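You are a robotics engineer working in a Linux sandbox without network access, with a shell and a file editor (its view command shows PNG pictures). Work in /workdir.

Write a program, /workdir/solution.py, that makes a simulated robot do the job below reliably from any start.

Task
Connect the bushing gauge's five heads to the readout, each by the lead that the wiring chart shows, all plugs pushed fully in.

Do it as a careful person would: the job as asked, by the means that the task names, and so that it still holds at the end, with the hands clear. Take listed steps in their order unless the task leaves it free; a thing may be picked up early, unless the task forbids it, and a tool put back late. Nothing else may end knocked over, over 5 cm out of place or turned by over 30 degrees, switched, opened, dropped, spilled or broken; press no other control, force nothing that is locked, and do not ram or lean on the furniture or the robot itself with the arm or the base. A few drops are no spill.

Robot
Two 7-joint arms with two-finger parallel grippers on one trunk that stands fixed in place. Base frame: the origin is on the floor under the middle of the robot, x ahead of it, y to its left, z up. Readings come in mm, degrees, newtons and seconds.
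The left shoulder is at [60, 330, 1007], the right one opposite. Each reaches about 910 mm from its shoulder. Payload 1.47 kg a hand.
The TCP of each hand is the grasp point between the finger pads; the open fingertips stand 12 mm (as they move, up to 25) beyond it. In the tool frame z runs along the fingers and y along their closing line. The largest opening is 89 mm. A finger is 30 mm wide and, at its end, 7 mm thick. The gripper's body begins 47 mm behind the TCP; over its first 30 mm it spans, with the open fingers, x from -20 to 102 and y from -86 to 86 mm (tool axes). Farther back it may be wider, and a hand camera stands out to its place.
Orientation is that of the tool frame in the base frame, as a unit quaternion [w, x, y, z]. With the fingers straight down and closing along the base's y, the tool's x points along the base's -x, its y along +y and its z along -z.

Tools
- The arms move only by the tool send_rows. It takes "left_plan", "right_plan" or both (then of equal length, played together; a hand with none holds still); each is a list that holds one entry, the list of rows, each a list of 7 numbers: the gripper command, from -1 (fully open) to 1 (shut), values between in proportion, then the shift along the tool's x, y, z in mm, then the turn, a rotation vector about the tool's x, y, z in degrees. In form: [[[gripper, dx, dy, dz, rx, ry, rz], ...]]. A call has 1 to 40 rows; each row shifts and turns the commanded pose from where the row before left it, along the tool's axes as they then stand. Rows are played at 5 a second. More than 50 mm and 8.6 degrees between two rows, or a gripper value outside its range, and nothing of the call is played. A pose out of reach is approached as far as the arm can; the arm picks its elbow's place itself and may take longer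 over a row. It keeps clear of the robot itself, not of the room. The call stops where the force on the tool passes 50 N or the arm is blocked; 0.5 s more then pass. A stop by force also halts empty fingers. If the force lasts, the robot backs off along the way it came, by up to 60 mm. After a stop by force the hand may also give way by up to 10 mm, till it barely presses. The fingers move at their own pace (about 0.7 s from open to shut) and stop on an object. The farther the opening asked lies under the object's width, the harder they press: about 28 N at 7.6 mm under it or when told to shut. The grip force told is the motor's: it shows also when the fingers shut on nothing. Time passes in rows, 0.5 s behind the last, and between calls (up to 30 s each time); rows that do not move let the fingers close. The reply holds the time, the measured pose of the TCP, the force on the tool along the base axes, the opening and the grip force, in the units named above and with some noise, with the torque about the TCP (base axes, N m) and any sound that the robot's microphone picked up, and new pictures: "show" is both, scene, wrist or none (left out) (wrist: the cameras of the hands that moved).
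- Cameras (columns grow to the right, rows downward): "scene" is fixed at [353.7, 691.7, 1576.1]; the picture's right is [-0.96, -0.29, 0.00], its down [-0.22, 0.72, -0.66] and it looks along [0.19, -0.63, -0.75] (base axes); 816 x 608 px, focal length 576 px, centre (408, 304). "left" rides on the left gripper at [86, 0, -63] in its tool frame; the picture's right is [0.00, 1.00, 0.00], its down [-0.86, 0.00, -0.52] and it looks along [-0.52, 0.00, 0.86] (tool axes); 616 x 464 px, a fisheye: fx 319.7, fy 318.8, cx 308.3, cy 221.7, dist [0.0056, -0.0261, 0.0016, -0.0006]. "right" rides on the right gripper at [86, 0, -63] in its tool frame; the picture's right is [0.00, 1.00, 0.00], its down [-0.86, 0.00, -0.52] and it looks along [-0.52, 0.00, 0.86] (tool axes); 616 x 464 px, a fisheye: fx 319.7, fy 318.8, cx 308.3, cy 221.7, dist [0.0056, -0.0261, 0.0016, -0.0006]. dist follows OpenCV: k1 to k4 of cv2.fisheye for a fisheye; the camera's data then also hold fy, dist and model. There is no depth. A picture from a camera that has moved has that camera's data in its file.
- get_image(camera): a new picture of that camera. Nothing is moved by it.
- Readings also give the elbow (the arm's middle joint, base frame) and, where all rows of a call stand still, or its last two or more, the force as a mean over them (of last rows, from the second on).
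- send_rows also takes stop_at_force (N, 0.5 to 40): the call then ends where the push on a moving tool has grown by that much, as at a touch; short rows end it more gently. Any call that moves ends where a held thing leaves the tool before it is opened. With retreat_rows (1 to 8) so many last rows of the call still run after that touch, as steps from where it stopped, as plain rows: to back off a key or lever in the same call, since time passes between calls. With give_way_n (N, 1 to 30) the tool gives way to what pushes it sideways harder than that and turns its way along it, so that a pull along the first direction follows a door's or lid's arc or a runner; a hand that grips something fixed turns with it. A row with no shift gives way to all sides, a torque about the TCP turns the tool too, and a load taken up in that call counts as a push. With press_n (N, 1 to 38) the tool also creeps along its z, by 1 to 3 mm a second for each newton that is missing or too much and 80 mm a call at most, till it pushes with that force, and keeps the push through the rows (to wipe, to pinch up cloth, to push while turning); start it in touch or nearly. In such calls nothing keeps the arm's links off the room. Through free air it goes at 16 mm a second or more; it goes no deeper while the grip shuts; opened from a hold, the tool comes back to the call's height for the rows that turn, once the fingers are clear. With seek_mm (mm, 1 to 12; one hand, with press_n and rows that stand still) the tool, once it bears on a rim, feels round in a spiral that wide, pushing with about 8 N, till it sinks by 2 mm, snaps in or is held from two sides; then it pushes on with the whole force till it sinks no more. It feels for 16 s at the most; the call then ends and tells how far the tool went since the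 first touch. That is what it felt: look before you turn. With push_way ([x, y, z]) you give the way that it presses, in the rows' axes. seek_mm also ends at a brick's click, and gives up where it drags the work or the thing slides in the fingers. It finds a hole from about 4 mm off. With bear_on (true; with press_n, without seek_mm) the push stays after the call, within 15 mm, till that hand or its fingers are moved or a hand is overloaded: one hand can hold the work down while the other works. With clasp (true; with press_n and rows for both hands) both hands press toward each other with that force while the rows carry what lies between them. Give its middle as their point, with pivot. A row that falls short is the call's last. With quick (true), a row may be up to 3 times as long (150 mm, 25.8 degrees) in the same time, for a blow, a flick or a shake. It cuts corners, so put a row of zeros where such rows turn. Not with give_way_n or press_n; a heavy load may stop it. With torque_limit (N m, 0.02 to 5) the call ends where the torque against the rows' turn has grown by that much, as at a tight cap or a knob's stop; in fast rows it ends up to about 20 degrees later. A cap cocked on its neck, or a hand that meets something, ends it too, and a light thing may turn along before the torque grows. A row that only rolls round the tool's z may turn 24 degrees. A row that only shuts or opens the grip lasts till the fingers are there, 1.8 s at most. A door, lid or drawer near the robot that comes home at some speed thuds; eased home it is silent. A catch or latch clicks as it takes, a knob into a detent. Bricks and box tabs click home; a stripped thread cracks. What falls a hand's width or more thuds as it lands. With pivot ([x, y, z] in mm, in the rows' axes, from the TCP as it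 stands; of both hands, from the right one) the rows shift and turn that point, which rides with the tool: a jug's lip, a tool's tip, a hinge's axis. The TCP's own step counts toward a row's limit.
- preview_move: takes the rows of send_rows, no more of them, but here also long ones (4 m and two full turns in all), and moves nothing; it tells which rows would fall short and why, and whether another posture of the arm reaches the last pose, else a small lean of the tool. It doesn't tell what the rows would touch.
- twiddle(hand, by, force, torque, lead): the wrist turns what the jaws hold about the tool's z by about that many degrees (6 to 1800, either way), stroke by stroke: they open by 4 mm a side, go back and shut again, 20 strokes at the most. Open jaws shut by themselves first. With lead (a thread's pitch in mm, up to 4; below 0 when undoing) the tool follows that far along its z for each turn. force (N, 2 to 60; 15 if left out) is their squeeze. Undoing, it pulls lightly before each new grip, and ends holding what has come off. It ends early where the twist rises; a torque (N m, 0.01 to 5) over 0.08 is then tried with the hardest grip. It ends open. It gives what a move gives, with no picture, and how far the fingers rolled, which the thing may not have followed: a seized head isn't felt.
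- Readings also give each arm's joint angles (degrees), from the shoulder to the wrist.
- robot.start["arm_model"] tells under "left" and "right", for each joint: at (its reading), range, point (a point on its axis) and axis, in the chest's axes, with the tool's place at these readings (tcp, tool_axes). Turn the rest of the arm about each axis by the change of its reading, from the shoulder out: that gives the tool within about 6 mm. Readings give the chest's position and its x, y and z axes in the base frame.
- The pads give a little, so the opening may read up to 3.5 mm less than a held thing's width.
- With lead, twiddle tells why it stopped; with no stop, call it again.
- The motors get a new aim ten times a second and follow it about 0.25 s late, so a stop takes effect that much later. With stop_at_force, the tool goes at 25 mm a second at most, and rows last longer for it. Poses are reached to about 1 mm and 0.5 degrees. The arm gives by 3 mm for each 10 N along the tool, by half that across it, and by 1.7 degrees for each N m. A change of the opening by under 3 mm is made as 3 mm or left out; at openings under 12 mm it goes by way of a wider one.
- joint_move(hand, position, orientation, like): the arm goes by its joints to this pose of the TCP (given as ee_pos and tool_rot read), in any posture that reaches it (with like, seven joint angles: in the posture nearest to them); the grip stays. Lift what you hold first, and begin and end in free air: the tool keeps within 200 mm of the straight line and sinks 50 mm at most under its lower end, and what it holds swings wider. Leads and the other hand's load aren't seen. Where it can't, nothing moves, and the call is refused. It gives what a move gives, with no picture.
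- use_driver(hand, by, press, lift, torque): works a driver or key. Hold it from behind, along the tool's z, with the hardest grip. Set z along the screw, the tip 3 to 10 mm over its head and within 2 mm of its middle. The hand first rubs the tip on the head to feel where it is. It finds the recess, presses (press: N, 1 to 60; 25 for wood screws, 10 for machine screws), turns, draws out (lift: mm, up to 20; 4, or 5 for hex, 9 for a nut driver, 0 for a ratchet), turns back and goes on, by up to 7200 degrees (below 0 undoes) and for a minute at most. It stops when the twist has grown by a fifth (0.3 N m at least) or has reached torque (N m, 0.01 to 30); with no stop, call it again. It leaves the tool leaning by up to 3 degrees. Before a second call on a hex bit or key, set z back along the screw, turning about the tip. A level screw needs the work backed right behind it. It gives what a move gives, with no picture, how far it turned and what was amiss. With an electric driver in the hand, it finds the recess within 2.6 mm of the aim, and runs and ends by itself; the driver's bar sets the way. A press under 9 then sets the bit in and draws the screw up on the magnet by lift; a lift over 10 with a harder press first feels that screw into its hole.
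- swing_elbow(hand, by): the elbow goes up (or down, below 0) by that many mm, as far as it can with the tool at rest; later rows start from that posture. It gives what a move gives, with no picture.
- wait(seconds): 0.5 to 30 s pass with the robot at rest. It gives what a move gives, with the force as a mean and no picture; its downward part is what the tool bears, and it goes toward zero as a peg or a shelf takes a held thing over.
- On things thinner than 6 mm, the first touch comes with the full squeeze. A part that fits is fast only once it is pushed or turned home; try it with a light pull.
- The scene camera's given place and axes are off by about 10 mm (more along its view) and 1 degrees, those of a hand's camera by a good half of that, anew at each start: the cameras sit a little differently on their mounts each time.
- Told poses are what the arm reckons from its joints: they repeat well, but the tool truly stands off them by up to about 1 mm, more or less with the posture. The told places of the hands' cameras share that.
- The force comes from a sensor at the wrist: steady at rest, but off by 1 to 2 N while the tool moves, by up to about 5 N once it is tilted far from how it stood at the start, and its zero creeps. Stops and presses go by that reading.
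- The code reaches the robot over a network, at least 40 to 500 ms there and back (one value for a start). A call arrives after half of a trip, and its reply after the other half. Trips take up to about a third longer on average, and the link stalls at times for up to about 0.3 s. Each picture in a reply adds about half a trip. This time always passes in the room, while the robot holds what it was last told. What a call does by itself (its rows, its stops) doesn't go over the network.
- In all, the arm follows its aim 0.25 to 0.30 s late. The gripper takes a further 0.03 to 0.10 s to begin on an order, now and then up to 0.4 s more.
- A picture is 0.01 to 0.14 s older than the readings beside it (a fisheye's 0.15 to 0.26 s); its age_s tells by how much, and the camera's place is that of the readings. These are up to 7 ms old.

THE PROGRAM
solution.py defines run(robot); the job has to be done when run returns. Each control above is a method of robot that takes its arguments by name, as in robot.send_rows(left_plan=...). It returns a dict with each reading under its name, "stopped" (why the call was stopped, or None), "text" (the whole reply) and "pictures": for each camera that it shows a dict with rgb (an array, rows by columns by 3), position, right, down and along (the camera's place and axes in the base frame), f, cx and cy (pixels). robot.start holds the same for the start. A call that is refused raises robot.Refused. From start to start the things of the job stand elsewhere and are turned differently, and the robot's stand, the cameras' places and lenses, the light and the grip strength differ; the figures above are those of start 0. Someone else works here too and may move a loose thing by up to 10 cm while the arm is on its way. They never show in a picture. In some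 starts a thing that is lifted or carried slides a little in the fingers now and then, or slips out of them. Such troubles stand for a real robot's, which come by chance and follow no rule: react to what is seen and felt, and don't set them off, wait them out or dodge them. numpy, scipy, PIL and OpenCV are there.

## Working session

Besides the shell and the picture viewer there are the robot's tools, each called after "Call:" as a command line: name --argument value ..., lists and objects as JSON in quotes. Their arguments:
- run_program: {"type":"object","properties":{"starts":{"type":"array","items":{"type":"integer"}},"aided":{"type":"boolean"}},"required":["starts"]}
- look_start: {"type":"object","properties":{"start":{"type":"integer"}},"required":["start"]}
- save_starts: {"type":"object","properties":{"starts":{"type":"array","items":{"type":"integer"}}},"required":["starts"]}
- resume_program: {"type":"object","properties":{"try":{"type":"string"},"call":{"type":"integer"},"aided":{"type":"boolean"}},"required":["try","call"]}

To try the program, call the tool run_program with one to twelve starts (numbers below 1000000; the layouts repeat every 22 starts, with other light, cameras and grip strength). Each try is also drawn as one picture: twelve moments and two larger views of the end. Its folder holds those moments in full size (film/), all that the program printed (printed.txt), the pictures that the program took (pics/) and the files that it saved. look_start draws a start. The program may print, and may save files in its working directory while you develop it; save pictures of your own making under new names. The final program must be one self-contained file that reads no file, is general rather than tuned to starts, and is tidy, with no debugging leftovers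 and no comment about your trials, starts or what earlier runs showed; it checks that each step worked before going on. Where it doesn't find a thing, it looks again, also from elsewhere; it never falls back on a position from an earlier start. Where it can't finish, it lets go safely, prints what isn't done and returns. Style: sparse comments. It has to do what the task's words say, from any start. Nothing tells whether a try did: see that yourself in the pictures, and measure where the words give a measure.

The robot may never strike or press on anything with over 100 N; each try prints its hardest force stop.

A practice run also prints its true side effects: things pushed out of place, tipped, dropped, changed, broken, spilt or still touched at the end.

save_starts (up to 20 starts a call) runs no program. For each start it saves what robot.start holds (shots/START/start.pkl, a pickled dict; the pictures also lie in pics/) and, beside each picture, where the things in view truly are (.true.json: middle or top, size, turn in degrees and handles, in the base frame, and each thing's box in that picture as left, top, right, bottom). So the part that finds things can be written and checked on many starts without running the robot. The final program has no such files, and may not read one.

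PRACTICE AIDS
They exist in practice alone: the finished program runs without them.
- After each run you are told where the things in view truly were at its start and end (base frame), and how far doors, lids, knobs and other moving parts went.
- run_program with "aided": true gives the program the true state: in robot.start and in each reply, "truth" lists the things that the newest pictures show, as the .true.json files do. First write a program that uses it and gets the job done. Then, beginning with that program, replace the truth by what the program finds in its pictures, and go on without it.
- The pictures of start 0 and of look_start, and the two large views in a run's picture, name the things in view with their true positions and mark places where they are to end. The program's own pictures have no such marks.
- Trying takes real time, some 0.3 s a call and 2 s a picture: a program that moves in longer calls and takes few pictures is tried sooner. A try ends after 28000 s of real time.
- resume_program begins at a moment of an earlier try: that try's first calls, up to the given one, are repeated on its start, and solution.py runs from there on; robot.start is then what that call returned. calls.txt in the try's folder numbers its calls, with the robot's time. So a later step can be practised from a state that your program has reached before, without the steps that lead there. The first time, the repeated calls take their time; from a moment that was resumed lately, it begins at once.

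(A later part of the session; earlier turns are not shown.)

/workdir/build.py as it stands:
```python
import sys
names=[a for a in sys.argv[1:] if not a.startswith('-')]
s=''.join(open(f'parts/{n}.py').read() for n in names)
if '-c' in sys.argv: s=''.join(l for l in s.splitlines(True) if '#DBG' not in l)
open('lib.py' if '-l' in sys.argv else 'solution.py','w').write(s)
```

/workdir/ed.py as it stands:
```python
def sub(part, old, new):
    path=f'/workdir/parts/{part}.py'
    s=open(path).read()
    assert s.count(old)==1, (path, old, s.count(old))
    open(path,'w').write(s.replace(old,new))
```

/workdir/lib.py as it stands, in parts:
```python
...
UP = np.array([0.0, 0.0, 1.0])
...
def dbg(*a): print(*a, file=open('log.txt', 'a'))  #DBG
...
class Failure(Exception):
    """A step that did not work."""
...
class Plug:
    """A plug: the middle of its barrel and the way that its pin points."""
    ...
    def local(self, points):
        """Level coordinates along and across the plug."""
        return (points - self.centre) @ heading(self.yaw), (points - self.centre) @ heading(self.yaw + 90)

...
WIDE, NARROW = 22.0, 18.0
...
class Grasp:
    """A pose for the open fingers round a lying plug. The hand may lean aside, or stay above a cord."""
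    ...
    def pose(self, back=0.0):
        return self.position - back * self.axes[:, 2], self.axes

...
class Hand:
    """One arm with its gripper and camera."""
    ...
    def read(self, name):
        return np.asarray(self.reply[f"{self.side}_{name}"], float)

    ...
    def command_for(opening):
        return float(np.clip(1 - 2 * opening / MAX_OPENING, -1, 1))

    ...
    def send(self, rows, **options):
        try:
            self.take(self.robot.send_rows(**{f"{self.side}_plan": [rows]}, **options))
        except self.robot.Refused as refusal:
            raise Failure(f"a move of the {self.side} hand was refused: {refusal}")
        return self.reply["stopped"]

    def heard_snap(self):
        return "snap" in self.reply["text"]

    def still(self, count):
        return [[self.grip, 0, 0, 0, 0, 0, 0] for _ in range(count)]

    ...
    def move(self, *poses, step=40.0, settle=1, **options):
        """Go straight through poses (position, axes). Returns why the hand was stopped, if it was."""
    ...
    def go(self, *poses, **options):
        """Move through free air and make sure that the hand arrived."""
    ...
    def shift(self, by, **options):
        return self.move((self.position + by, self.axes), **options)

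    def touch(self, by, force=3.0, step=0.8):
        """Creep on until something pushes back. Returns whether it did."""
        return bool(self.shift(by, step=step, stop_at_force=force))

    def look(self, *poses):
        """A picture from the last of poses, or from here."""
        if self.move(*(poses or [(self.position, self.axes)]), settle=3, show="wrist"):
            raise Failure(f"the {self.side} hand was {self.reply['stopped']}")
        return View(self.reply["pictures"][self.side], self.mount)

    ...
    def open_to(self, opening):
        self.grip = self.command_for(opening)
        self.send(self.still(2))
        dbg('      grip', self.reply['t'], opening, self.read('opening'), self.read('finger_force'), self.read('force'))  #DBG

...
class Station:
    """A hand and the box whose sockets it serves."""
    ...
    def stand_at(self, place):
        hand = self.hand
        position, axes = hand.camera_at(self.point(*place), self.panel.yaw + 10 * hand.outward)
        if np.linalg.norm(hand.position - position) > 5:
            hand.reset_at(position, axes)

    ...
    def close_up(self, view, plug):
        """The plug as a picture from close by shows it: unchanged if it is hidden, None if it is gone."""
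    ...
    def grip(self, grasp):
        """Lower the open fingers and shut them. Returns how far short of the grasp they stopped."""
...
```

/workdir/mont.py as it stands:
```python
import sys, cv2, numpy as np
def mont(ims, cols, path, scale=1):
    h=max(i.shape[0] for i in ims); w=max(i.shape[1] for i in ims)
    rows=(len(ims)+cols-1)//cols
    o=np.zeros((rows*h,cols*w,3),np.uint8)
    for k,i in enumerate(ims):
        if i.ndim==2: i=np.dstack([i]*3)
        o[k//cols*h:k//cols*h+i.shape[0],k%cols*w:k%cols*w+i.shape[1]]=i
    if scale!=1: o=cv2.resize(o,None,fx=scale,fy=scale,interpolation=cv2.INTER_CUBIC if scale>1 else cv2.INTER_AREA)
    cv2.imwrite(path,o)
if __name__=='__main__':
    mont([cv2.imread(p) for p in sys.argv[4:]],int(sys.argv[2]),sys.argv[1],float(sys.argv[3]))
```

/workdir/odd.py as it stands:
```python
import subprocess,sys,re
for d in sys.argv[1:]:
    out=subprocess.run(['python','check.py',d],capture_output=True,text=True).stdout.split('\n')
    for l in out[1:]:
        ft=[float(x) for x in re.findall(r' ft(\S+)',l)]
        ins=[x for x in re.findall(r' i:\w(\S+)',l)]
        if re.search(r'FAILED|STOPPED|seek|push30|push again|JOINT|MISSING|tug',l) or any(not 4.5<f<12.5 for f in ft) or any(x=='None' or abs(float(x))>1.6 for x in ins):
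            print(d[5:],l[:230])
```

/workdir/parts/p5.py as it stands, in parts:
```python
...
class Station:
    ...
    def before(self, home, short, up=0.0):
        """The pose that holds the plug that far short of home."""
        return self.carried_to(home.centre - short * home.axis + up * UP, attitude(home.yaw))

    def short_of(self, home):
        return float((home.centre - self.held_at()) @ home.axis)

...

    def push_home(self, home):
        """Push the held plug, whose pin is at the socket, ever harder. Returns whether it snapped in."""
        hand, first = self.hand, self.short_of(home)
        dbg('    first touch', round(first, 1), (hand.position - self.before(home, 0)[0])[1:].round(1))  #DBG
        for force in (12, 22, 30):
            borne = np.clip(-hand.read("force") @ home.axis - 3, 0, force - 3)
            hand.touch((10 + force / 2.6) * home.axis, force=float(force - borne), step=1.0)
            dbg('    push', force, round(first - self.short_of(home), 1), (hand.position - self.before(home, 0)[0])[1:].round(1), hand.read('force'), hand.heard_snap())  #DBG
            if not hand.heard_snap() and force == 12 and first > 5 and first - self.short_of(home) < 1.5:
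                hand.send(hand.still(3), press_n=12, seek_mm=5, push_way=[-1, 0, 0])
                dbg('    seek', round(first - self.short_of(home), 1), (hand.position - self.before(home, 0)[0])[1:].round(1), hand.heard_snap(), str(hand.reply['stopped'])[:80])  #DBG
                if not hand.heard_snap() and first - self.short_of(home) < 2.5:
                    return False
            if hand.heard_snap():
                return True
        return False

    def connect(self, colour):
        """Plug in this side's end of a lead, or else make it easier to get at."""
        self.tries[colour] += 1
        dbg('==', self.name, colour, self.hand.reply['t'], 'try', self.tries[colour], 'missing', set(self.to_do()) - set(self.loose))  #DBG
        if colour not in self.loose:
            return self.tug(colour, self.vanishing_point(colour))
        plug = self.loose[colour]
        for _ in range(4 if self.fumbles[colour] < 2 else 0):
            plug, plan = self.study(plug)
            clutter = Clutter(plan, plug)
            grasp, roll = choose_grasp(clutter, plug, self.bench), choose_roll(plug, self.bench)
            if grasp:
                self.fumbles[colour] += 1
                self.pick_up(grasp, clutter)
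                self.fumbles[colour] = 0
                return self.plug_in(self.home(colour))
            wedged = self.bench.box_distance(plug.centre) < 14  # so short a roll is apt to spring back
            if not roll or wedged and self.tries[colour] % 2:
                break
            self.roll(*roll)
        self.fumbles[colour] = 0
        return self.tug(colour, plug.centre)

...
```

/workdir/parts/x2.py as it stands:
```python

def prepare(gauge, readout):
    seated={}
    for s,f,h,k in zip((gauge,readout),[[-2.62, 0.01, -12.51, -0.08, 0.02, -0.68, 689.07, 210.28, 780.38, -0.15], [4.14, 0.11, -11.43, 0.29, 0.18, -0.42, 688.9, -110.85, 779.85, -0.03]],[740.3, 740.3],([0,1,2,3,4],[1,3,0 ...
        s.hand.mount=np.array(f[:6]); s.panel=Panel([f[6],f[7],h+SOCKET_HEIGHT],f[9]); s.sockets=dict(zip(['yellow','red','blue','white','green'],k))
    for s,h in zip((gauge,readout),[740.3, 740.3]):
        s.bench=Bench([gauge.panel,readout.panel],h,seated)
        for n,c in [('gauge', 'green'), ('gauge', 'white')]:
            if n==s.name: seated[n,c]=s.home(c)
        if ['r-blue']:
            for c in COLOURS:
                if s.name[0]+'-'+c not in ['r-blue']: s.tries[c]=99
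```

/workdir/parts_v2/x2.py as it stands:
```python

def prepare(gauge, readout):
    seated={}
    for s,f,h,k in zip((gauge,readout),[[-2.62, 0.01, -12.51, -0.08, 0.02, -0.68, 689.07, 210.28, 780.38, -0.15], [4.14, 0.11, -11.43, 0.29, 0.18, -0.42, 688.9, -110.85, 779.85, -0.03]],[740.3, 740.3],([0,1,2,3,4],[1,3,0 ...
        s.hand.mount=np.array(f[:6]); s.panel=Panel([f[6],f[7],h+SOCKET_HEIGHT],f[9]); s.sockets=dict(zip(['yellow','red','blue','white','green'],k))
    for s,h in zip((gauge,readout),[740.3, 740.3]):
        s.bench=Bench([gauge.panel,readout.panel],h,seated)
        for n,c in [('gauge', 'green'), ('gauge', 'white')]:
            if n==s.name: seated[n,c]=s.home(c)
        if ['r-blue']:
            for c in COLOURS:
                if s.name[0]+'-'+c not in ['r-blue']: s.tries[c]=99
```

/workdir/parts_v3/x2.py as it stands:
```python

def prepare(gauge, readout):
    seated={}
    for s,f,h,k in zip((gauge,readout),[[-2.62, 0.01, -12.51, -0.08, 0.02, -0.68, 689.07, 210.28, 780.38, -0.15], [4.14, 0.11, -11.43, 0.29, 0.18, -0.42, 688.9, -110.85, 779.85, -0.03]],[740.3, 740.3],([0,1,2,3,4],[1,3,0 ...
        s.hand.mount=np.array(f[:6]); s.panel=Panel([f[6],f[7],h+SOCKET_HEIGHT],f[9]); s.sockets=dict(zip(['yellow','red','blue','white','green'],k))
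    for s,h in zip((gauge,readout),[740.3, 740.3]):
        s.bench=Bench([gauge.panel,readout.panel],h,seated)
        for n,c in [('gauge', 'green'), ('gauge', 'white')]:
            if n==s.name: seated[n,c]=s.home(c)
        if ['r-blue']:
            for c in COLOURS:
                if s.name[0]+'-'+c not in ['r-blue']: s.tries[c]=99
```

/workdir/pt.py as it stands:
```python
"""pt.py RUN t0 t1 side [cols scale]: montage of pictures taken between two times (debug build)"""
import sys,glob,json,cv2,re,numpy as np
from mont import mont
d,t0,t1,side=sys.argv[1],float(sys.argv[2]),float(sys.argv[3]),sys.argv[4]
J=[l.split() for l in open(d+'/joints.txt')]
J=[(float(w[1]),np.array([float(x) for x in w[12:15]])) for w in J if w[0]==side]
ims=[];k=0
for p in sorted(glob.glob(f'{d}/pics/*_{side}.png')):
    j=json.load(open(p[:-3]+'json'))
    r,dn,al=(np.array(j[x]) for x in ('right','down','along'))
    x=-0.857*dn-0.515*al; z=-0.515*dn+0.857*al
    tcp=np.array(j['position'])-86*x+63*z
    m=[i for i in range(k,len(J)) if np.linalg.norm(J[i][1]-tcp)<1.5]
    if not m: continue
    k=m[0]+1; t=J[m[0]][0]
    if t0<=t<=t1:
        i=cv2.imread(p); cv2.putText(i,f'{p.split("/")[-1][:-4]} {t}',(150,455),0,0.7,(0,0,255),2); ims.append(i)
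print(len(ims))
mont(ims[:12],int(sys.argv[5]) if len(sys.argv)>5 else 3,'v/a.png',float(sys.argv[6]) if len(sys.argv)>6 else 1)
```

```bash
cd /workdir && python check.py runs/029_start80 | cut -c1-250; python odd.py runs/029_start{64,65,68,83,72,77,76}; tail -3 runs/029_start80/calls.txt; head -c 900 shots/0/pics/*scene.true.json 2>/dev/null || ls shots/0; cat res.py; cat parts/x1.py
```

```text
##### runs/029_start80
g-green 110.8 (484,224,88) ft8.1
g-white 161.9 (613,397,90) ft8.3
r-blue 214.6 (583,-326,272) ft8.5
g-blue 263.0 (584,252,89) regrip ft8.1
r-yellow 334.3 (510,-405,266) ft8.8
g-yellow 383.1 (551,183,80) c0.4 o-8.0 l0.0 r0.0 ft8.5
r-green 434.5 (458,-349,275) ft8.9
r-red 484.2 (443,-280,278) short-2.0/w12.9 ft10.3 [seek 9.5 [-0.1  3.4] True stopped in row 3 (right hand): it sank and bears again, or is held from two side]
g-red 544.4 (426,281,88) ft8.0
r-white 594.6 (600,-277,251) c1.9 o-4 l15.0 r0.0 regrip [close None] [FAILED the white plug did not stay where it was laid]
r-white 633.6 (562,-264,238) regrip [close None] [FAILED the white plug did not stay where it was laid]
r-white 672.0 [tug white [ 544. -255.  747.] [ 572. -225.  747.] 48 [-90.   0.  -0.] [30. 33.  0.]] short-0.2/w2.7
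r-white 725.2 (478,-215,-160) ft12.5 i:y0.1 i:r0.1 i:b0.3 i:w0.7 i:g0.5 i:y-0.4 i:r-0.6 i:b-0. i:w0.3 i:g-0.
029_start83 r-blue 101.7 [tug blue [ 681. -164.  747.] [668.  35. 747.] -84 [-90.  -0.  -0.] [-6. 59.  0.]] short-0.2/w3.3
029_start72 r-white 352.8 (640,-113,262) c1.2 o-8.0 l12.5 r0.0 regrip [close None] [FAILED the white plug did not stay where it was laid]
291 796.0 s joint_move
292 798.0 s send_rows
293 799.3 s joint_move
{"time_s": 0.0, "things": [{"name": "yellow lead", "centre": [668.0, -58.0, 743.0], "corners": [[670.0, -331.0, 746.0], [667.0, 213.0, 746.0], [667.0, 213.0, 746.0], [670.0, -331.0, 746.0]], "top_z": 747.0, "box": [321, 190, 414, 377]}, {"name": "yellow plug", "centre": [667.0, 236.0, 746.0], "size": [13.0, 13.0, 50.0], "yaw": 178.0, "tilt": 90, "foot_top_z": [740.0, 753.0], "box": [309, 377, 324, 402]}, {"name": "yellow plug", "centre": [670.0, -353.0, 746.0], "size": [13.0, 13.0, 50.0], "yaw": 5.0, "tilt": 90, "foot_top_z": [740.0, 753.0], "box": [412, 178, 421, 191]}, {"name": "red lead", "centre": [537.0, 167.0, 743.0], "corners": [[582.0, 435.0, 746.0], [582.0, 435.0, 746.0], [492.0, -101.0, 746.0], [492.0, -101.0, 746.0]], "top_z": 747.0, "box": [315, 274, 465, 514]}, {"name": "red plug", "centre": [586.0, 458.0, 746.0], "size": [13.0, 13.0, 50.0], "yaw": 139.0, "tilt": 90, "foot_t"""res.py RUN TIME: writes parts/x2.py with the state at TIME, prints the call to resume from"""
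import sys,re,numpy as np
d,T=sys.argv[1],float(sys.argv[2])
log=open(d+'/log.txt').read()
fits=[[float(x) for x in m.split()] for m in re.findall(r'fit \[(.*?)\]',log,re.S)]
f=[[x for x in fits if x[7]>50][-1],[x for x in fits if x[7]<50][-1]]
H=[float(x) for x in re.findall(r'   bench \S+ (\S+)',log)][-2:][::-1]
seated=[];cur=None
for l in log.splitlines():
    if l.startswith('=='):
        w=l.split()
        if float(w[3])>=T-0.01: break
        cur=(w[1],w[2])
    if re.match(r'    (push|seek) .*True',l): seated.append(cur)
open('parts/x2.py','w').write(f'''
def prepare(gauge, readout):
    seated={{}}
    for s,f,h,k in zip((gauge,readout),{f},{H},([0,1,2,3,4],[1,3,0,4,2])):
        s.hand.mount=np.array(f[:6]); s.panel=Panel([f[6],f[7],h+SOCKET_HEIGHT],f[9]); s.sockets=dict(zip(['yellow','red','blue','white','green'],k))
    for s,h in zip((gauge,readout),{H}):
        s.bench=Bench([gauge.panel,readout.panel],h,seated)
        for n,c in {seated}:
            if n==s.name: seated[n,c]=s.home(c)
        if {sys.argv[3:]}:
            for c in COLOURS:
                if s.name[0]+'-'+c not in {sys.argv[3:]}: s.tries[c]=99
''')
print(max(int(l.split()[0]) for l in open(d+'/calls.txt') if float(l.split()[1])<=T+0.06), seated)

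def run(robot):
    L=Hand(robot,'left');R=Hand(robot,'right')
    for h in (R,L):
        q=Rotation.from_matrix(attitude(30*h.outward)).as_quat()
        h.reply=robot.joint_move(hand=h.side,position=[520,330*h.outward,980],orientation=np.roll(q,1).tolist(),like=[-25,-2,25,117,1,65,-151])
        h.position,h.axes=h.measured()
        print(h.reply['t'],h.position,h.read('joint angles'),h.read('elbow'),h.reply['stopped'])
    def g(h,p,*a,**k):
        ok=h.move((np.array(p,float),attitude(*a)),**k);print(p,a,ok,h.measured()[0],h.read('joint angles'),h.read('elbow'),h.read('opening'))
    L.grip=L.command_for(20)
    g(L,[550,456,800],90);g(L,[560,400,830],0);g(L,[608,400,800],0);g(L,[560,400,830],0);g(L,[608,220,800],0);g(L,[430,500,800],90);g(L,[608,400,800],0)
    for w in (20,0):
      L.open_to(w)
      for roll in (0,10,20,30):
        z=748+25*np.cos(np.radians(roll))+17*np.sin(np.radians(roll))
        g(L,[560,300,z],90,0,-roll)
        L.move((np.array([640,300,z]),attitude(90,0,-roll)),step=5,stop_at_force=3)
        P,A=L.measured();print('  w',w,'roll',roll,'tip',(P+25*A[:,2]).round(1),A[:,2].round(2),L.read('torque'))
        g(L,[560,300,z],90,0,-roll)
    g(L,[520,330,980],30)
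    g(R,[590,-134,800],-90);g(R,[608,80,800],0);g(R,[420,-80,800],-90);g(R,[608,-100,800],0);g(R,[460,-490,800],-90);g(R,[608,-300,800],0)
```

```bash
cd /workdir && awk '/== readout red 484/,/== gauge red/' runs/029_start80/log.txt | grep -v -E "^      [a-z]+ \[" | cut -c1-125 | head -24; grep -h "grip short" runs/02[789]*/log.txt | awk '{print $3}' | sort -n | uniq -c | tr '\n' ';'; python pt.py runs/029_start80 484 530 right 4 0.7
```

```text
== readout red 484.2 try 1 missing set()
      mv r 488.3 [ 456.4 -331.4  889.3] [ 1.1  0.1 -0.3] [-0.5 -0.3  0.2] 22.4 -81.2  
   grasp [ 443.  -280.3  747.3] 278 cost 0.0 off -8.0 lean 0.0 22.0 0.0
      mv r 491.3 [ 441.8 -272.4  805.8] [-0.1  0.1  0. ] [-0.3 -0.2  0. ] 22.4 -96.2  
    close (array([-0.7, -0.5]), np.float64(-0.1), 0.03)
      mv r 493.2 [ 441.3 -272.1  787.8] [-0.1  0.3  0.2] [-0.3 -0.4  0.6] 22.4 -104.4  
      mv r 495.2 [ 441.3 -272.1  771.8] [-0.1 -1.1  0.1] [-0.6 -0.6  0.2] 22.4 -109.1  
      mv r 498.6 [ 441.3 -272.1  761.8] [ 0.  -0.2  2. ] [-0.4  0.   0.5] 22.4 -111.2 stopped in row 12 (right hand): the for
      mv r 499.8 [ 441.3 -272.3  764.3] [-0.1  0.  -0.5] [-0.6 -0.4  0.2] 22.4 -111.2  
      grip 501.6 0 12.9 28.2 [0.4 0.5 2.6]
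    grip short -2.0 12.9 [0.4 0.5 2.6]
      mv r 506.2 [ 588.7 -204.7  810.8] [ 0.3  0.1 -0.7] [-0.7 -0.5  0.2] 12.9 -137.2  
      mv r 508.0 [ 594.7 -204.7  798.8] [ 0.1 -0.5 -0.4] [-0.6 -0.6 -0.2] 12.9 -137.5  
      mv r 509.8 [ 594.8 -205.2  798.4] [0. 0. 0.] [-0.5 -0.6 -0.4] 12.9 -137.5  
    standoff [-8.1 -0.  17.5]
      mv r 514.3 [ 620.2 -204.8  798.8] [-14.3  -0.7  -0.3] [-0.7 -0.6  0.1] 12.9 -138.3 stopped in row 16 (right hand): the 
    first touch 10.3 [-0.7 -0.3]
      mv r 516.5 [ 620.5 -205.5  798.5] [-14.6   0.7   0.8] [-1.7 -0.6  1.1] 12.9 -138.4 stopped in row 6 (right hand): the f
    push 12 -0.1 [-0.   0.5] [-1.7 -0.6  1.1] False
    seek 9.5 [-0.1  3.4] True stopped in row 3 (right hand): it sank and bears again, or is held from two side
      grip 536.3 22.0 21.8 0.1 [-0.5 -0.3  0.2]
      mv r 538.5 [ 616.1 -204.9  862.2] [ 0.2 -0.1 -0.1] [-0.6 -0.7  0.1] 21.8 -143.8  
      mv r 540.5 [ 580. -205.  960.] [-0.1  1.  -0.2] [-0.1 -0.7 -0.1] 21.8 -147.0  
      jm 542.5 [ 503.7 -244.9  977.9] None [ -83.3   23.6  103.2  118.4  -24.7   69.  -139.7] [ 123.2 -430.  1279.8]
      1 -2.0;      1 -1.3;      3 -1.0;      1 -0.9;      2 -0.8;      8 -0.7;      4 -0.6;      6 -0.5;      6 -0.4;     20 -0.3;     41 -0.2;     58 -0.1;     19 -0.0;     60 0.0;     43 0.1;     30 0.2;     18 0.3;      8 0.4;      2 0.5;      1 0.6;      1 0.9;      1 1.4;      1 1.9;      1 2.6;      1 3.2;      2 3.4;      1 3.8;      1 3.9;      1 4.5;3
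```

View /workdir/v/a.png

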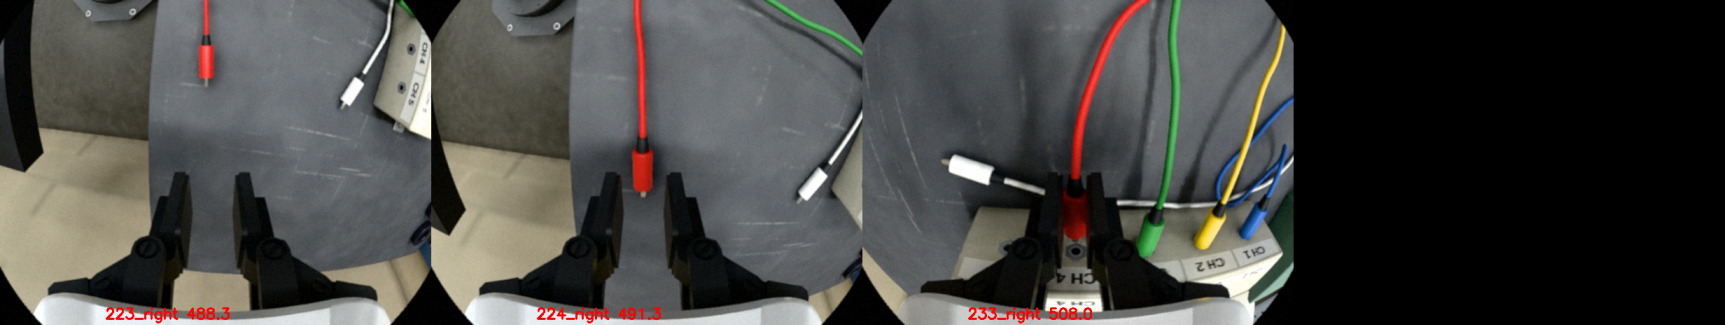

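```bash
cd /workdir && python - <<'E'
from ed import sub
sub('p5', '''(grasp.plug.centre - hand.position) * [1, 0, 1]
''', '''(grasp.plug.centre + min(short, 0) * UP - hand.position) * [1, 0, 1]
''')
E
./mk; python pt.py runs/029_start80 594 672 right 4 0.7; cp v/a.png v/b.png;  python pt.py runs/029_start72 352 400 right 4 0.7; python -c "
import cv2,numpy as np
a,b=cv2.imread('v/b.png'),cv2.imread('v/a.png'); cv2.imwrite('v/a.png',np.vstack([a,b[:325]]))"
```

```text
9
6
```

View /workdir/v/a.png

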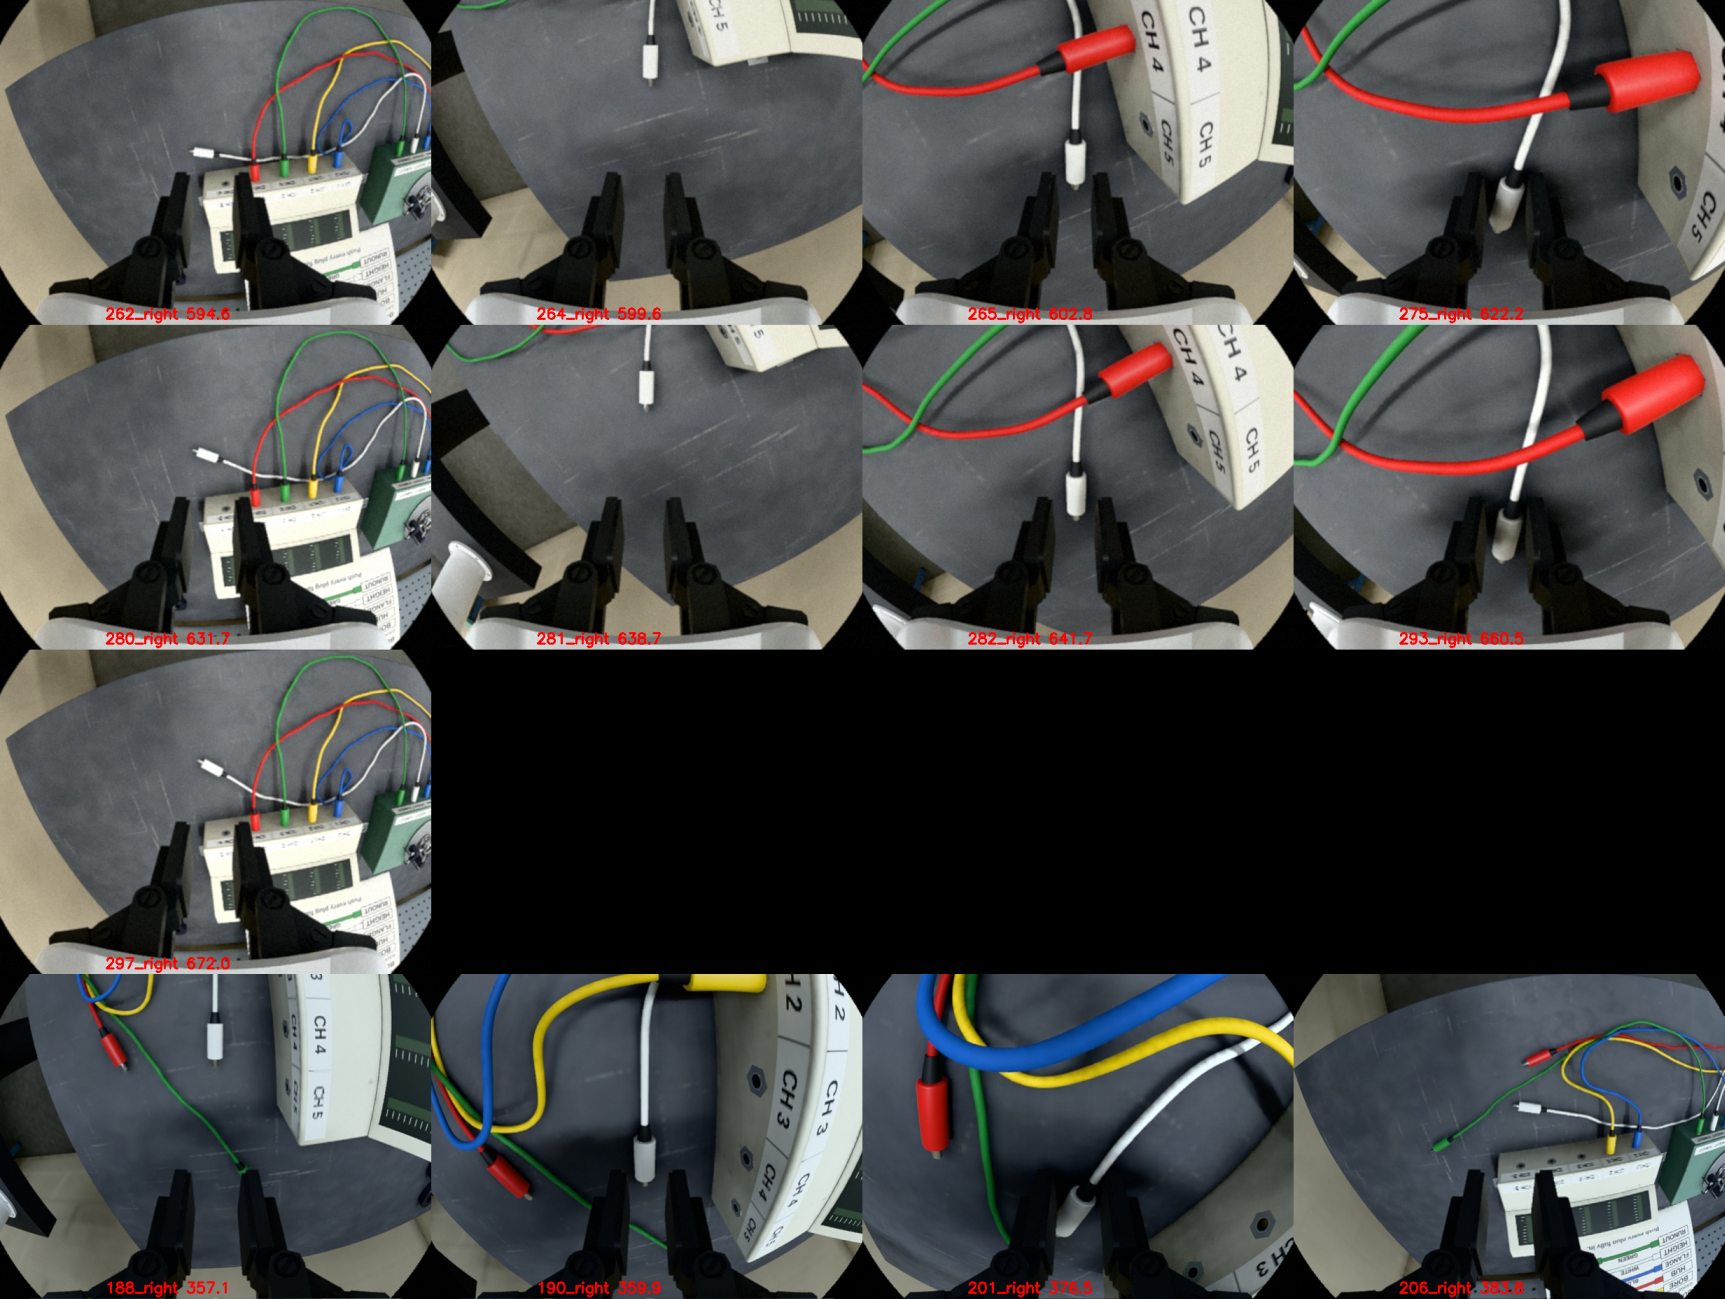

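```bash
cd /workdir && python - <<'E'
from ed import sub
sub('p5', '''    def pick_up(self, grasp, clutter):
        """Take a lying plug in a firm, level grip."""
        hand, plug = self.hand, grasp.plug
        hand.grip = hand.command_for(grasp.opening)
        seen = self.close_up(hand.look(grasp.pose(100), grasp.pose(40)), plug)
''', '''    def aim(self, grasp, *way):
        """Look from just above a grasp and line up with the plug. Returns the new grasp and how far off the old was."""
        hand, plug = self.hand, grasp.plug
        hand.grip = hand.command_for(grasp.opening)
        seen = self.close_up(hand.look(*way, grasp.pose(40)), plug)
''')
sub('p5', '''        hand.go(grasp.pose(22))
        short = self.grip(grasp)
        if not 4 < hand.read("opening") < 22:
            raise Failure(f"the fingers missed the {plug.colour} plug")
''', '''        hand.go(grasp.pose(22))
        return grasp, mismatch

    def pick_up(self, grasp, clutter):
        """Take a lying plug in a firm, level grip."""
        hand = self.hand
        grasp, mismatch = self.aim(grasp, grasp.pose(100))
        short = self.grip(grasp)
        if not 4 < hand.read("opening") < 22:
            raise Failure(f"the fingers missed the {grasp.plug.colour} plug")
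''')
sub('p5', '''        if seen is None:
            raise Failure(f"the {spot.colour} plug did not stay where it was laid")
        along, _ = spot.local(seen.centre)
        grasp = Grasp(Plug(spot.colour, spot.centre + along * spot.axis, spot.yaw))
''', '''        if seen:
            grasp = Grasp(Plug(spot.colour, spot.centre + spot.local(seen.centre)[0] * spot.axis, spot.yaw))
        else:  # the fingers hide it or shade it
            grasp, _ = self.aim(Grasp(spot))
''')
E
./mk; python res.py runs/029_start80 594.6; python build.py p1 p2 p2b p3 p4 p5 p6 x2
```

```text
217 [('gauge', 'green'), ('gauge', 'white'), ('readout', 'blue'), ('gauge', 'blue'), ('readout', 'yellow'), ('gauge', 'yellow'), ('readout', 'green'), ('readout', 'red'), ('gauge', 'red')]
```

Call:
resume_program --try "029_start80" --call 217

```text
start 80: the program ran to its end; ended at 694 s after 41 calls; force stops 0; side effects: none; picture: runs/030_start80/film.png
truly, at the start (base frame, mm): yellow lead middle [533.0, -111.0, 743.0]; yellow plug middle [556.0, 182.0, 746.0], turned 174.0 degrees; yellow plug middle [511.0, -405.0, 746.0], turned 0.0 degrees; red lead middle [435.0, 14.0, 743.0]; red plug middle [425.0, 308.0, 746.0], turned 150.0 degrees; red plug middle [445.0, -281.0, 746.0], turned 4.0 degrees; blue lead middle [574.0, -33.0, 743.0]; blue plug middle [563.0, 262.0, 746.0], turned 2.0 degrees; blue plug middle [583.0, -327.0, 746.0], turned -179.0 degrees; white lead middle [608.0, 102.0, 743.0]; white plug middle [612.0, 397.0, 746.0], turned 179.0 degrees; white plug middle [606.0, -192.0, 746.0], turned 0.0 degrees; green lead middle [471.0, -70.0, 743.0]; green plug middle [483.0, 224.0, 746.0], turned 177.0 degrees; green plug middle [460.0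, -365.0, 746.0], turned -2.0 degrees; master bushing middle [728.0, 160.0, 831.0], turned -90.0 degrees
truly, at the end (base frame, mm): yellow lead middle [501.0, 67.0, 754.0]; yellow plug middle [625.0, 250.0, 780.0], turned 57.0 degrees; yellow plug middle [625.0, -115.0, 780.0], turned -94.0 degrees; red lead middle [513.0, 0.0, 757.0]; red plug middle [625.0, 205.0, 780.0], turned 85.0 degrees; red plug middle [624.0, -205.0, 781.0], turned 82.0 degrees; blue lead middle [555.0, -5.0, 753.0]; blue plug middle [625.0, 160.0, 780.0], turned 90.0 degrees; blue plug middle [625.0, -70.0, 780.0], turned 112.0 degrees; white lead middle [567.0, -48.0, 754.0]; white plug middle [625.0, 115.0, 780.0], turned 89.0 degrees; white plug middle [625.0, -250.0, 780.0], turned -91.0 degrees; green lead middle [481.0, -44.0, 756.0]; green plug middle [625.0, 70.0, 780.0], turned 88.0 degrees; green plug middle [625.0, -160.0, 780.0], turned 105.0 degrees; master bushing middle [728.0, 160.0, 831.0], turned -90.0 degrees
All five leads are connected.
```

```bash
cd /workdir && python check.py runs/030_start80 | cut -c1-200; tail -1 runs/030_start80/calls.txt; cp parts/x2.py parts/x4.py; cat >> parts/x4.py <<'E'

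def run(robot):
    gauge, readout = Station(Hand(robot, "left"), "gauge"), Station(Hand(robot, "right"), "readout")
    prepare(gauge, readout)
    hand = readout.hand
    def truth():
        hand.look()
        print([(t['name'][0], t['centre'], t['yaw'], t['tilt']) for t in hand.reply['truth'] if 'plug' in t['name'] and t['centre'][1] < 0])
    readout.stand_at((70, 0, 225)); truth()
    for colour in ("red", "green", "white"):
        home = readout.home(colour)
        grasp = Grasp(home)
        hand.grip = hand.command_for(WIDE)
        hand.go(grasp.pose(80), grasp.pose(22)); hand.move(grasp.pose(0), step=3); hand.open_to(0)
        out = []
        for k in range(12):
            hand.send([[hand.grip, 0.6, 0, 0, 0, 0, 0]] + hand.still(3))
            out.append((round(float(hand.position[0] - grasp.position[0]), 1), round(float(hand.read('force')[0]), 1), [l for l in hand.reply['text'].split('\n') if 'sound' in l or 'hear' in l]))
        print(colour, *[f'{a}:{b}{c or ""}' for a, b, c in out])
        hand.touch(22 * home.axis, force=25, step=1.0); print(hand.heard_snap(), [l for l in hand.reply['text'].split('\n') if 'snap' in l])
        hand.open_to(WIDE); hand.shift(60 * UP, step=15)
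    readout.stand_at((70, 0, 225)); truth()
E
python build.py p1 p2 p2b p3 p4 p5 p6 x4
```

```text
##### runs/030_start80
r-white 596.7 (600,-276,251) c1.9 o-4 l15.0 r0.0 regrip [close None] ft8.9 i:y-0.1 i:r0.1 i:b0.2 i:w0.5 i:g0.4 i:y-0.4 i:r-0.2 i:b-0.1 i:w0.4 i:g0.1
258 694.1 s joint_move
```

Call:
resume_program --try "030_start80" --call 258 --aided true

```text
start 80: the program ran to its end; ended at 817 s after 59 calls; force stops 0; side effects: none; picture: runs/031_start80/film.png
truly, at the start (base frame, mm): yellow lead middle [533.0, -111.0, 743.0]; yellow plug middle [556.0, 182.0, 746.0], turned 174.0 degrees; yellow plug middle [511.0, -405.0, 746.0], turned 0.0 degrees; red lead middle [435.0, 14.0, 743.0]; red plug middle [425.0, 308.0, 746.0], turned 150.0 degrees; red plug middle [445.0, -281.0, 746.0], turned 4.0 degrees; blue lead middle [574.0, -33.0, 743.0]; blue plug middle [563.0, 262.0, 746.0], turned 2.0 degrees; blue plug middle [583.0, -327.0, 746.0], turned -179.0 degrees; white lead middle [608.0, 102.0, 743.0]; white plug middle [612.0, 397.0, 746.0], turned 179.0 degrees; white plug middle [606.0, -192.0, 746.0], turned 0.0 degrees; green lead middle [471.0, -70.0, 743.0]; green plug middle [483.0, 224.0, 746.0], turned 177.0 degrees; green plug middle [460.0, -365.0, 746.0], turned -2.0 degrees; master bushing middle [728.0, 160.0, 831.0], turned -90.0 degrees
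truly, at the end (base frame, mm): yellow lead middle [501.0, 67.0, 754.0]; yellow plug middle [625.0, 250.0, 780.0], turned 57.0 degrees; yellow plug middle [625.0, -115.0, 780.0], turned -94.0 degrees; red lead middle [513.0, -1.0, 756.0]; red plug middle [625.0, 205.0, 780.0], turned 85.0 degrees; red plug middle [625.0, -205.0, 780.0], turned 95.0 degrees; blue lead middle [555.0, -5.0, 753.0]; blue plug middle [625.0, 160.0, 780.0], turned 90.0 degrees; blue plug middle [625.0, -70.0, 780.0], turned 112.0 degrees; white lead middle [567.0, -48.0, 754.0]; white plug middle [625.0, 115.0, 780.0], turned 89.0 degrees; white plug middle [625.0, -250.0, 779.0], turned -91.0 degrees; green lead middle [481.0, -44.0, 756.0]; green plug middle [625.0, 70.0, 780.0], turned 88.0 degrees; green plug middle [625.0, -160.0, 780.0], turned 111.0 degrees; master bushing middle [728.0, 160.0, 831.0], turned -90.0 degrees
[('y', [625.0, -115.0, 780.0], -94.0, 91), ('r', [624.0, -205.0, 781.0], 82.0, 88), ('b', [625.0, -70.0, 780.0], 112.0, 90), ('w', [625.0, -250.0, 780.0], -91.0, 91), ('g', [625.0, -160.0, 780.0], 105.0, 91)]
red -0.0:0.0 -0.0:3.4 -0.0:3.4 -0.1:5.5 -0.1:5.4 -0.1:7.5 -0.8:8.6 -0.8:8.9 -1.9:9.1 -2.5:9.0 -2.6:8.9 -3.3:8.8
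False []
green 0.1:-1.0 -0.0:2.8 -0.0:2.5 -0.0:4.4 -0.0:4.6 -0.1:7.6 -1.1:8.7 -1.2:8.5 -1.6:8.5 -2.6:8.8 -3.2:8.6 -3.7:8.6
False []
white -0.3:-0.3 -0.4:2.9 -0.4:2.9 -0.4:4.9 -0.4:4.8 -0.5:8.0 -0.5:8.0 -0.9:9.2 -1.2:9.2 -1.5:9.2 -2.4:9.3 -2.9:9.4
False []
[('y', [625.0, -115.0, 780.0], -94.0, 91), ('r', [625.0, -205.0, 780.0], 95.0, 91), ('b', [625.0, -70.0, 780.0], 112.0, 90), ('w', [625.0, -250.0, 779.0], -91.0, 91), ('g', [625.0, -160.0, 780.0], 111.0, 91)]
```

```bash
cd /workdir && python - <<'E'
from ed import sub
import re
s=open('parts/p5.py').read()
a=s.index('    def push_home'); b=s.index('    def connect(')
new='''    def push_home(self, home):
        """Push the held plug, whose pin is at the socket, ever harder. Returns whether it snapped in."""
        hand, first, snapped = self.hand, self.short_of(home), False
        dbg('    first touch', round(first, 1), (hand.position - self.before(home, 0)[0])[1:].round(1))  #DBG
        for force in (12, 22, 30):
            borne = np.clip(-hand.read("force") @ home.axis - 3, 0, force - 3)
            hand.touch((10 + force / 2.6) * home.axis, force=float(force - borne), step=1.0)
            dbg('    push', force, round(first - self.short_of(home), 1), (hand.position - self.before(home, 0)[0])[1:].round(1), hand.read('force'), hand.heard_snap())  #DBG
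            snapped = snapped or hand.heard_snap()
            if snapped and force > 12:
                break
            if not snapped and force == 12 and first > 5 and first - self.short_of(home) < 1.5:
                hand.send(hand.still(3), press_n=12, seek_mm=5, push_way=[-1, 0, 0])
                dbg('    seek', round(first - self.short_of(home), 1), (hand.position - self.before(home, 0)[0])[1:].round(1), hand.heard_snap(), str(hand.reply['stopped'])[:80])  #DBG
                snapped = hand.heard_snap()
                if not snapped and first - self.short_of(home) < 2.5:
                    break
        return snapped

'''
open('parts/p5.py','w').write(s[:a]+new+s[b:])
E
./mk; grep -h "    push " runs/02[789]*/log.txt | awk '{print $2,$NF}' | sort | uniq -c; grep -h "SNAP" runs/02[789]*/log.txt | wc -l; grep -h -A1 "SNAP" runs/02[789]*/log.txt | grep "first touch" | wc -l
```

```text
    261 12 False
      1 22 False
    259 22 True
      1 30 False
259
0
```

```bash
cd /workdir && ./mk -c; wc solution.py; awk 'length>120{print FILENAME": "FNR": "length}' solution.py; grep -n -i -E "dbg|debug|open\(|trial|start [0-9]|TODO" solution.py; python - <<'E'
import ast,re
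s=open('solution.py').read(); t=ast.parse(s)
names=set()
for n in ast.walk(t):
    if isinstance(n,(ast.FunctionDef,ast.ClassDef)): names.add(n.name)
    if isinstance(n,ast.Assign):
        for g in n.targets:
            for m in ast.walk(g):
                if isinstance(m,ast.Name): names.add(m.id)
                if isinstance(m,ast.Attribute): names.add(m.attr)
print([n for n in names if len(re.findall(r'\b'+n+r'\b',s))<2])
E
sed -n 20,34p solution.py; grep -n "#" solution.py | grep -v "# ---" | wc -l
```

```text
 1290  7354 63272 solution.py
solution.py: 350: 121
solution.py: 740: 124
['run', 'on_level']
SOCKET_HEIGHT = 40.5
BARREL_RADIUS = 6.5
BARREL_HALF = 15.0
BOOT_END = -25.0  # along a plug, from the middle of its barrel
PIN_END = 24.5
CORD_THICKNESS = 4.6
FINGER_REACH = 25.0  # fingertips beyond the TCP when nearly shut
MAX_OPENING = 89.0


class Failure(Exception):
    """A step that did not work."""


def unit(v):
23
```

```bash
cd /workdir && grep -n "\.rays(\|pitch" parts/p*.py | cut -c1-170; sed -n '350p;740p' solution.py
```

```text
parts/p1.py:52:def attitude(yaw=0.0, pitch=0.0, roll=0.0):
parts/p1.py:53:    """Tool axes: fingers down and camera behind, then rolled, pitched forward and yawed."""
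parts/p1.py:54:    return Rotation.from_euler("ZYX", [yaw, -pitch, roll], degrees=True).as_matrix() @ FINGERS_DOWN
parts/p1.py:95:        rays = self.rays(pixels)
parts/p2.py:29:    def __init__(self, colour, centre, yaw, pitch=0.0):
parts/p2.py:30:        self.colour, self.centre, self.yaw, self.pitch = colour, np.asarray(centre, float), yaw, pitch
parts/p2.py:31:        self.axis = heading(yaw) * np.cos(np.radians(pitch)) + UP * np.sin(np.radians(pitch))
parts/p4.py:101:    def camera_at(self, position, yaw, pitch=0.0):
parts/p4.py:102:        axes = attitude(yaw, pitch)
parts/p5.py:17:    # camera places: out from the box, outward along it, up; then yaw and pitch
parts/p5.py:61:        pictures = [hand.look(hand.camera_at(self.point(*place), self.panel.yaw + hand.outward * yaw, pitch)).picture
parts/p5.py:62:                    for *place, yaw, pitch in self.CALIBRATION_VIEWS]
parts/p6.py:5:# camera places: out from the readout, to the right, up; then pitch
parts/p6.py:52:    for *place, pitch in CHART_VIEWS:
parts/p6.py:53:        view = hand.look(hand.camera_at(readout.panel.point(*place), readout.panel.yaw, pitch))
        return ndimage.map_coordinates(layer.astype(np.float32), np.moveaxis((points - origin) @ axes.T, -1, 0), order=1)
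            if np.linalg.norm(self.position - position) < 4 and Rotation.from_matrix(self.axes.T @ axes).magnitude() < 0.04:
```

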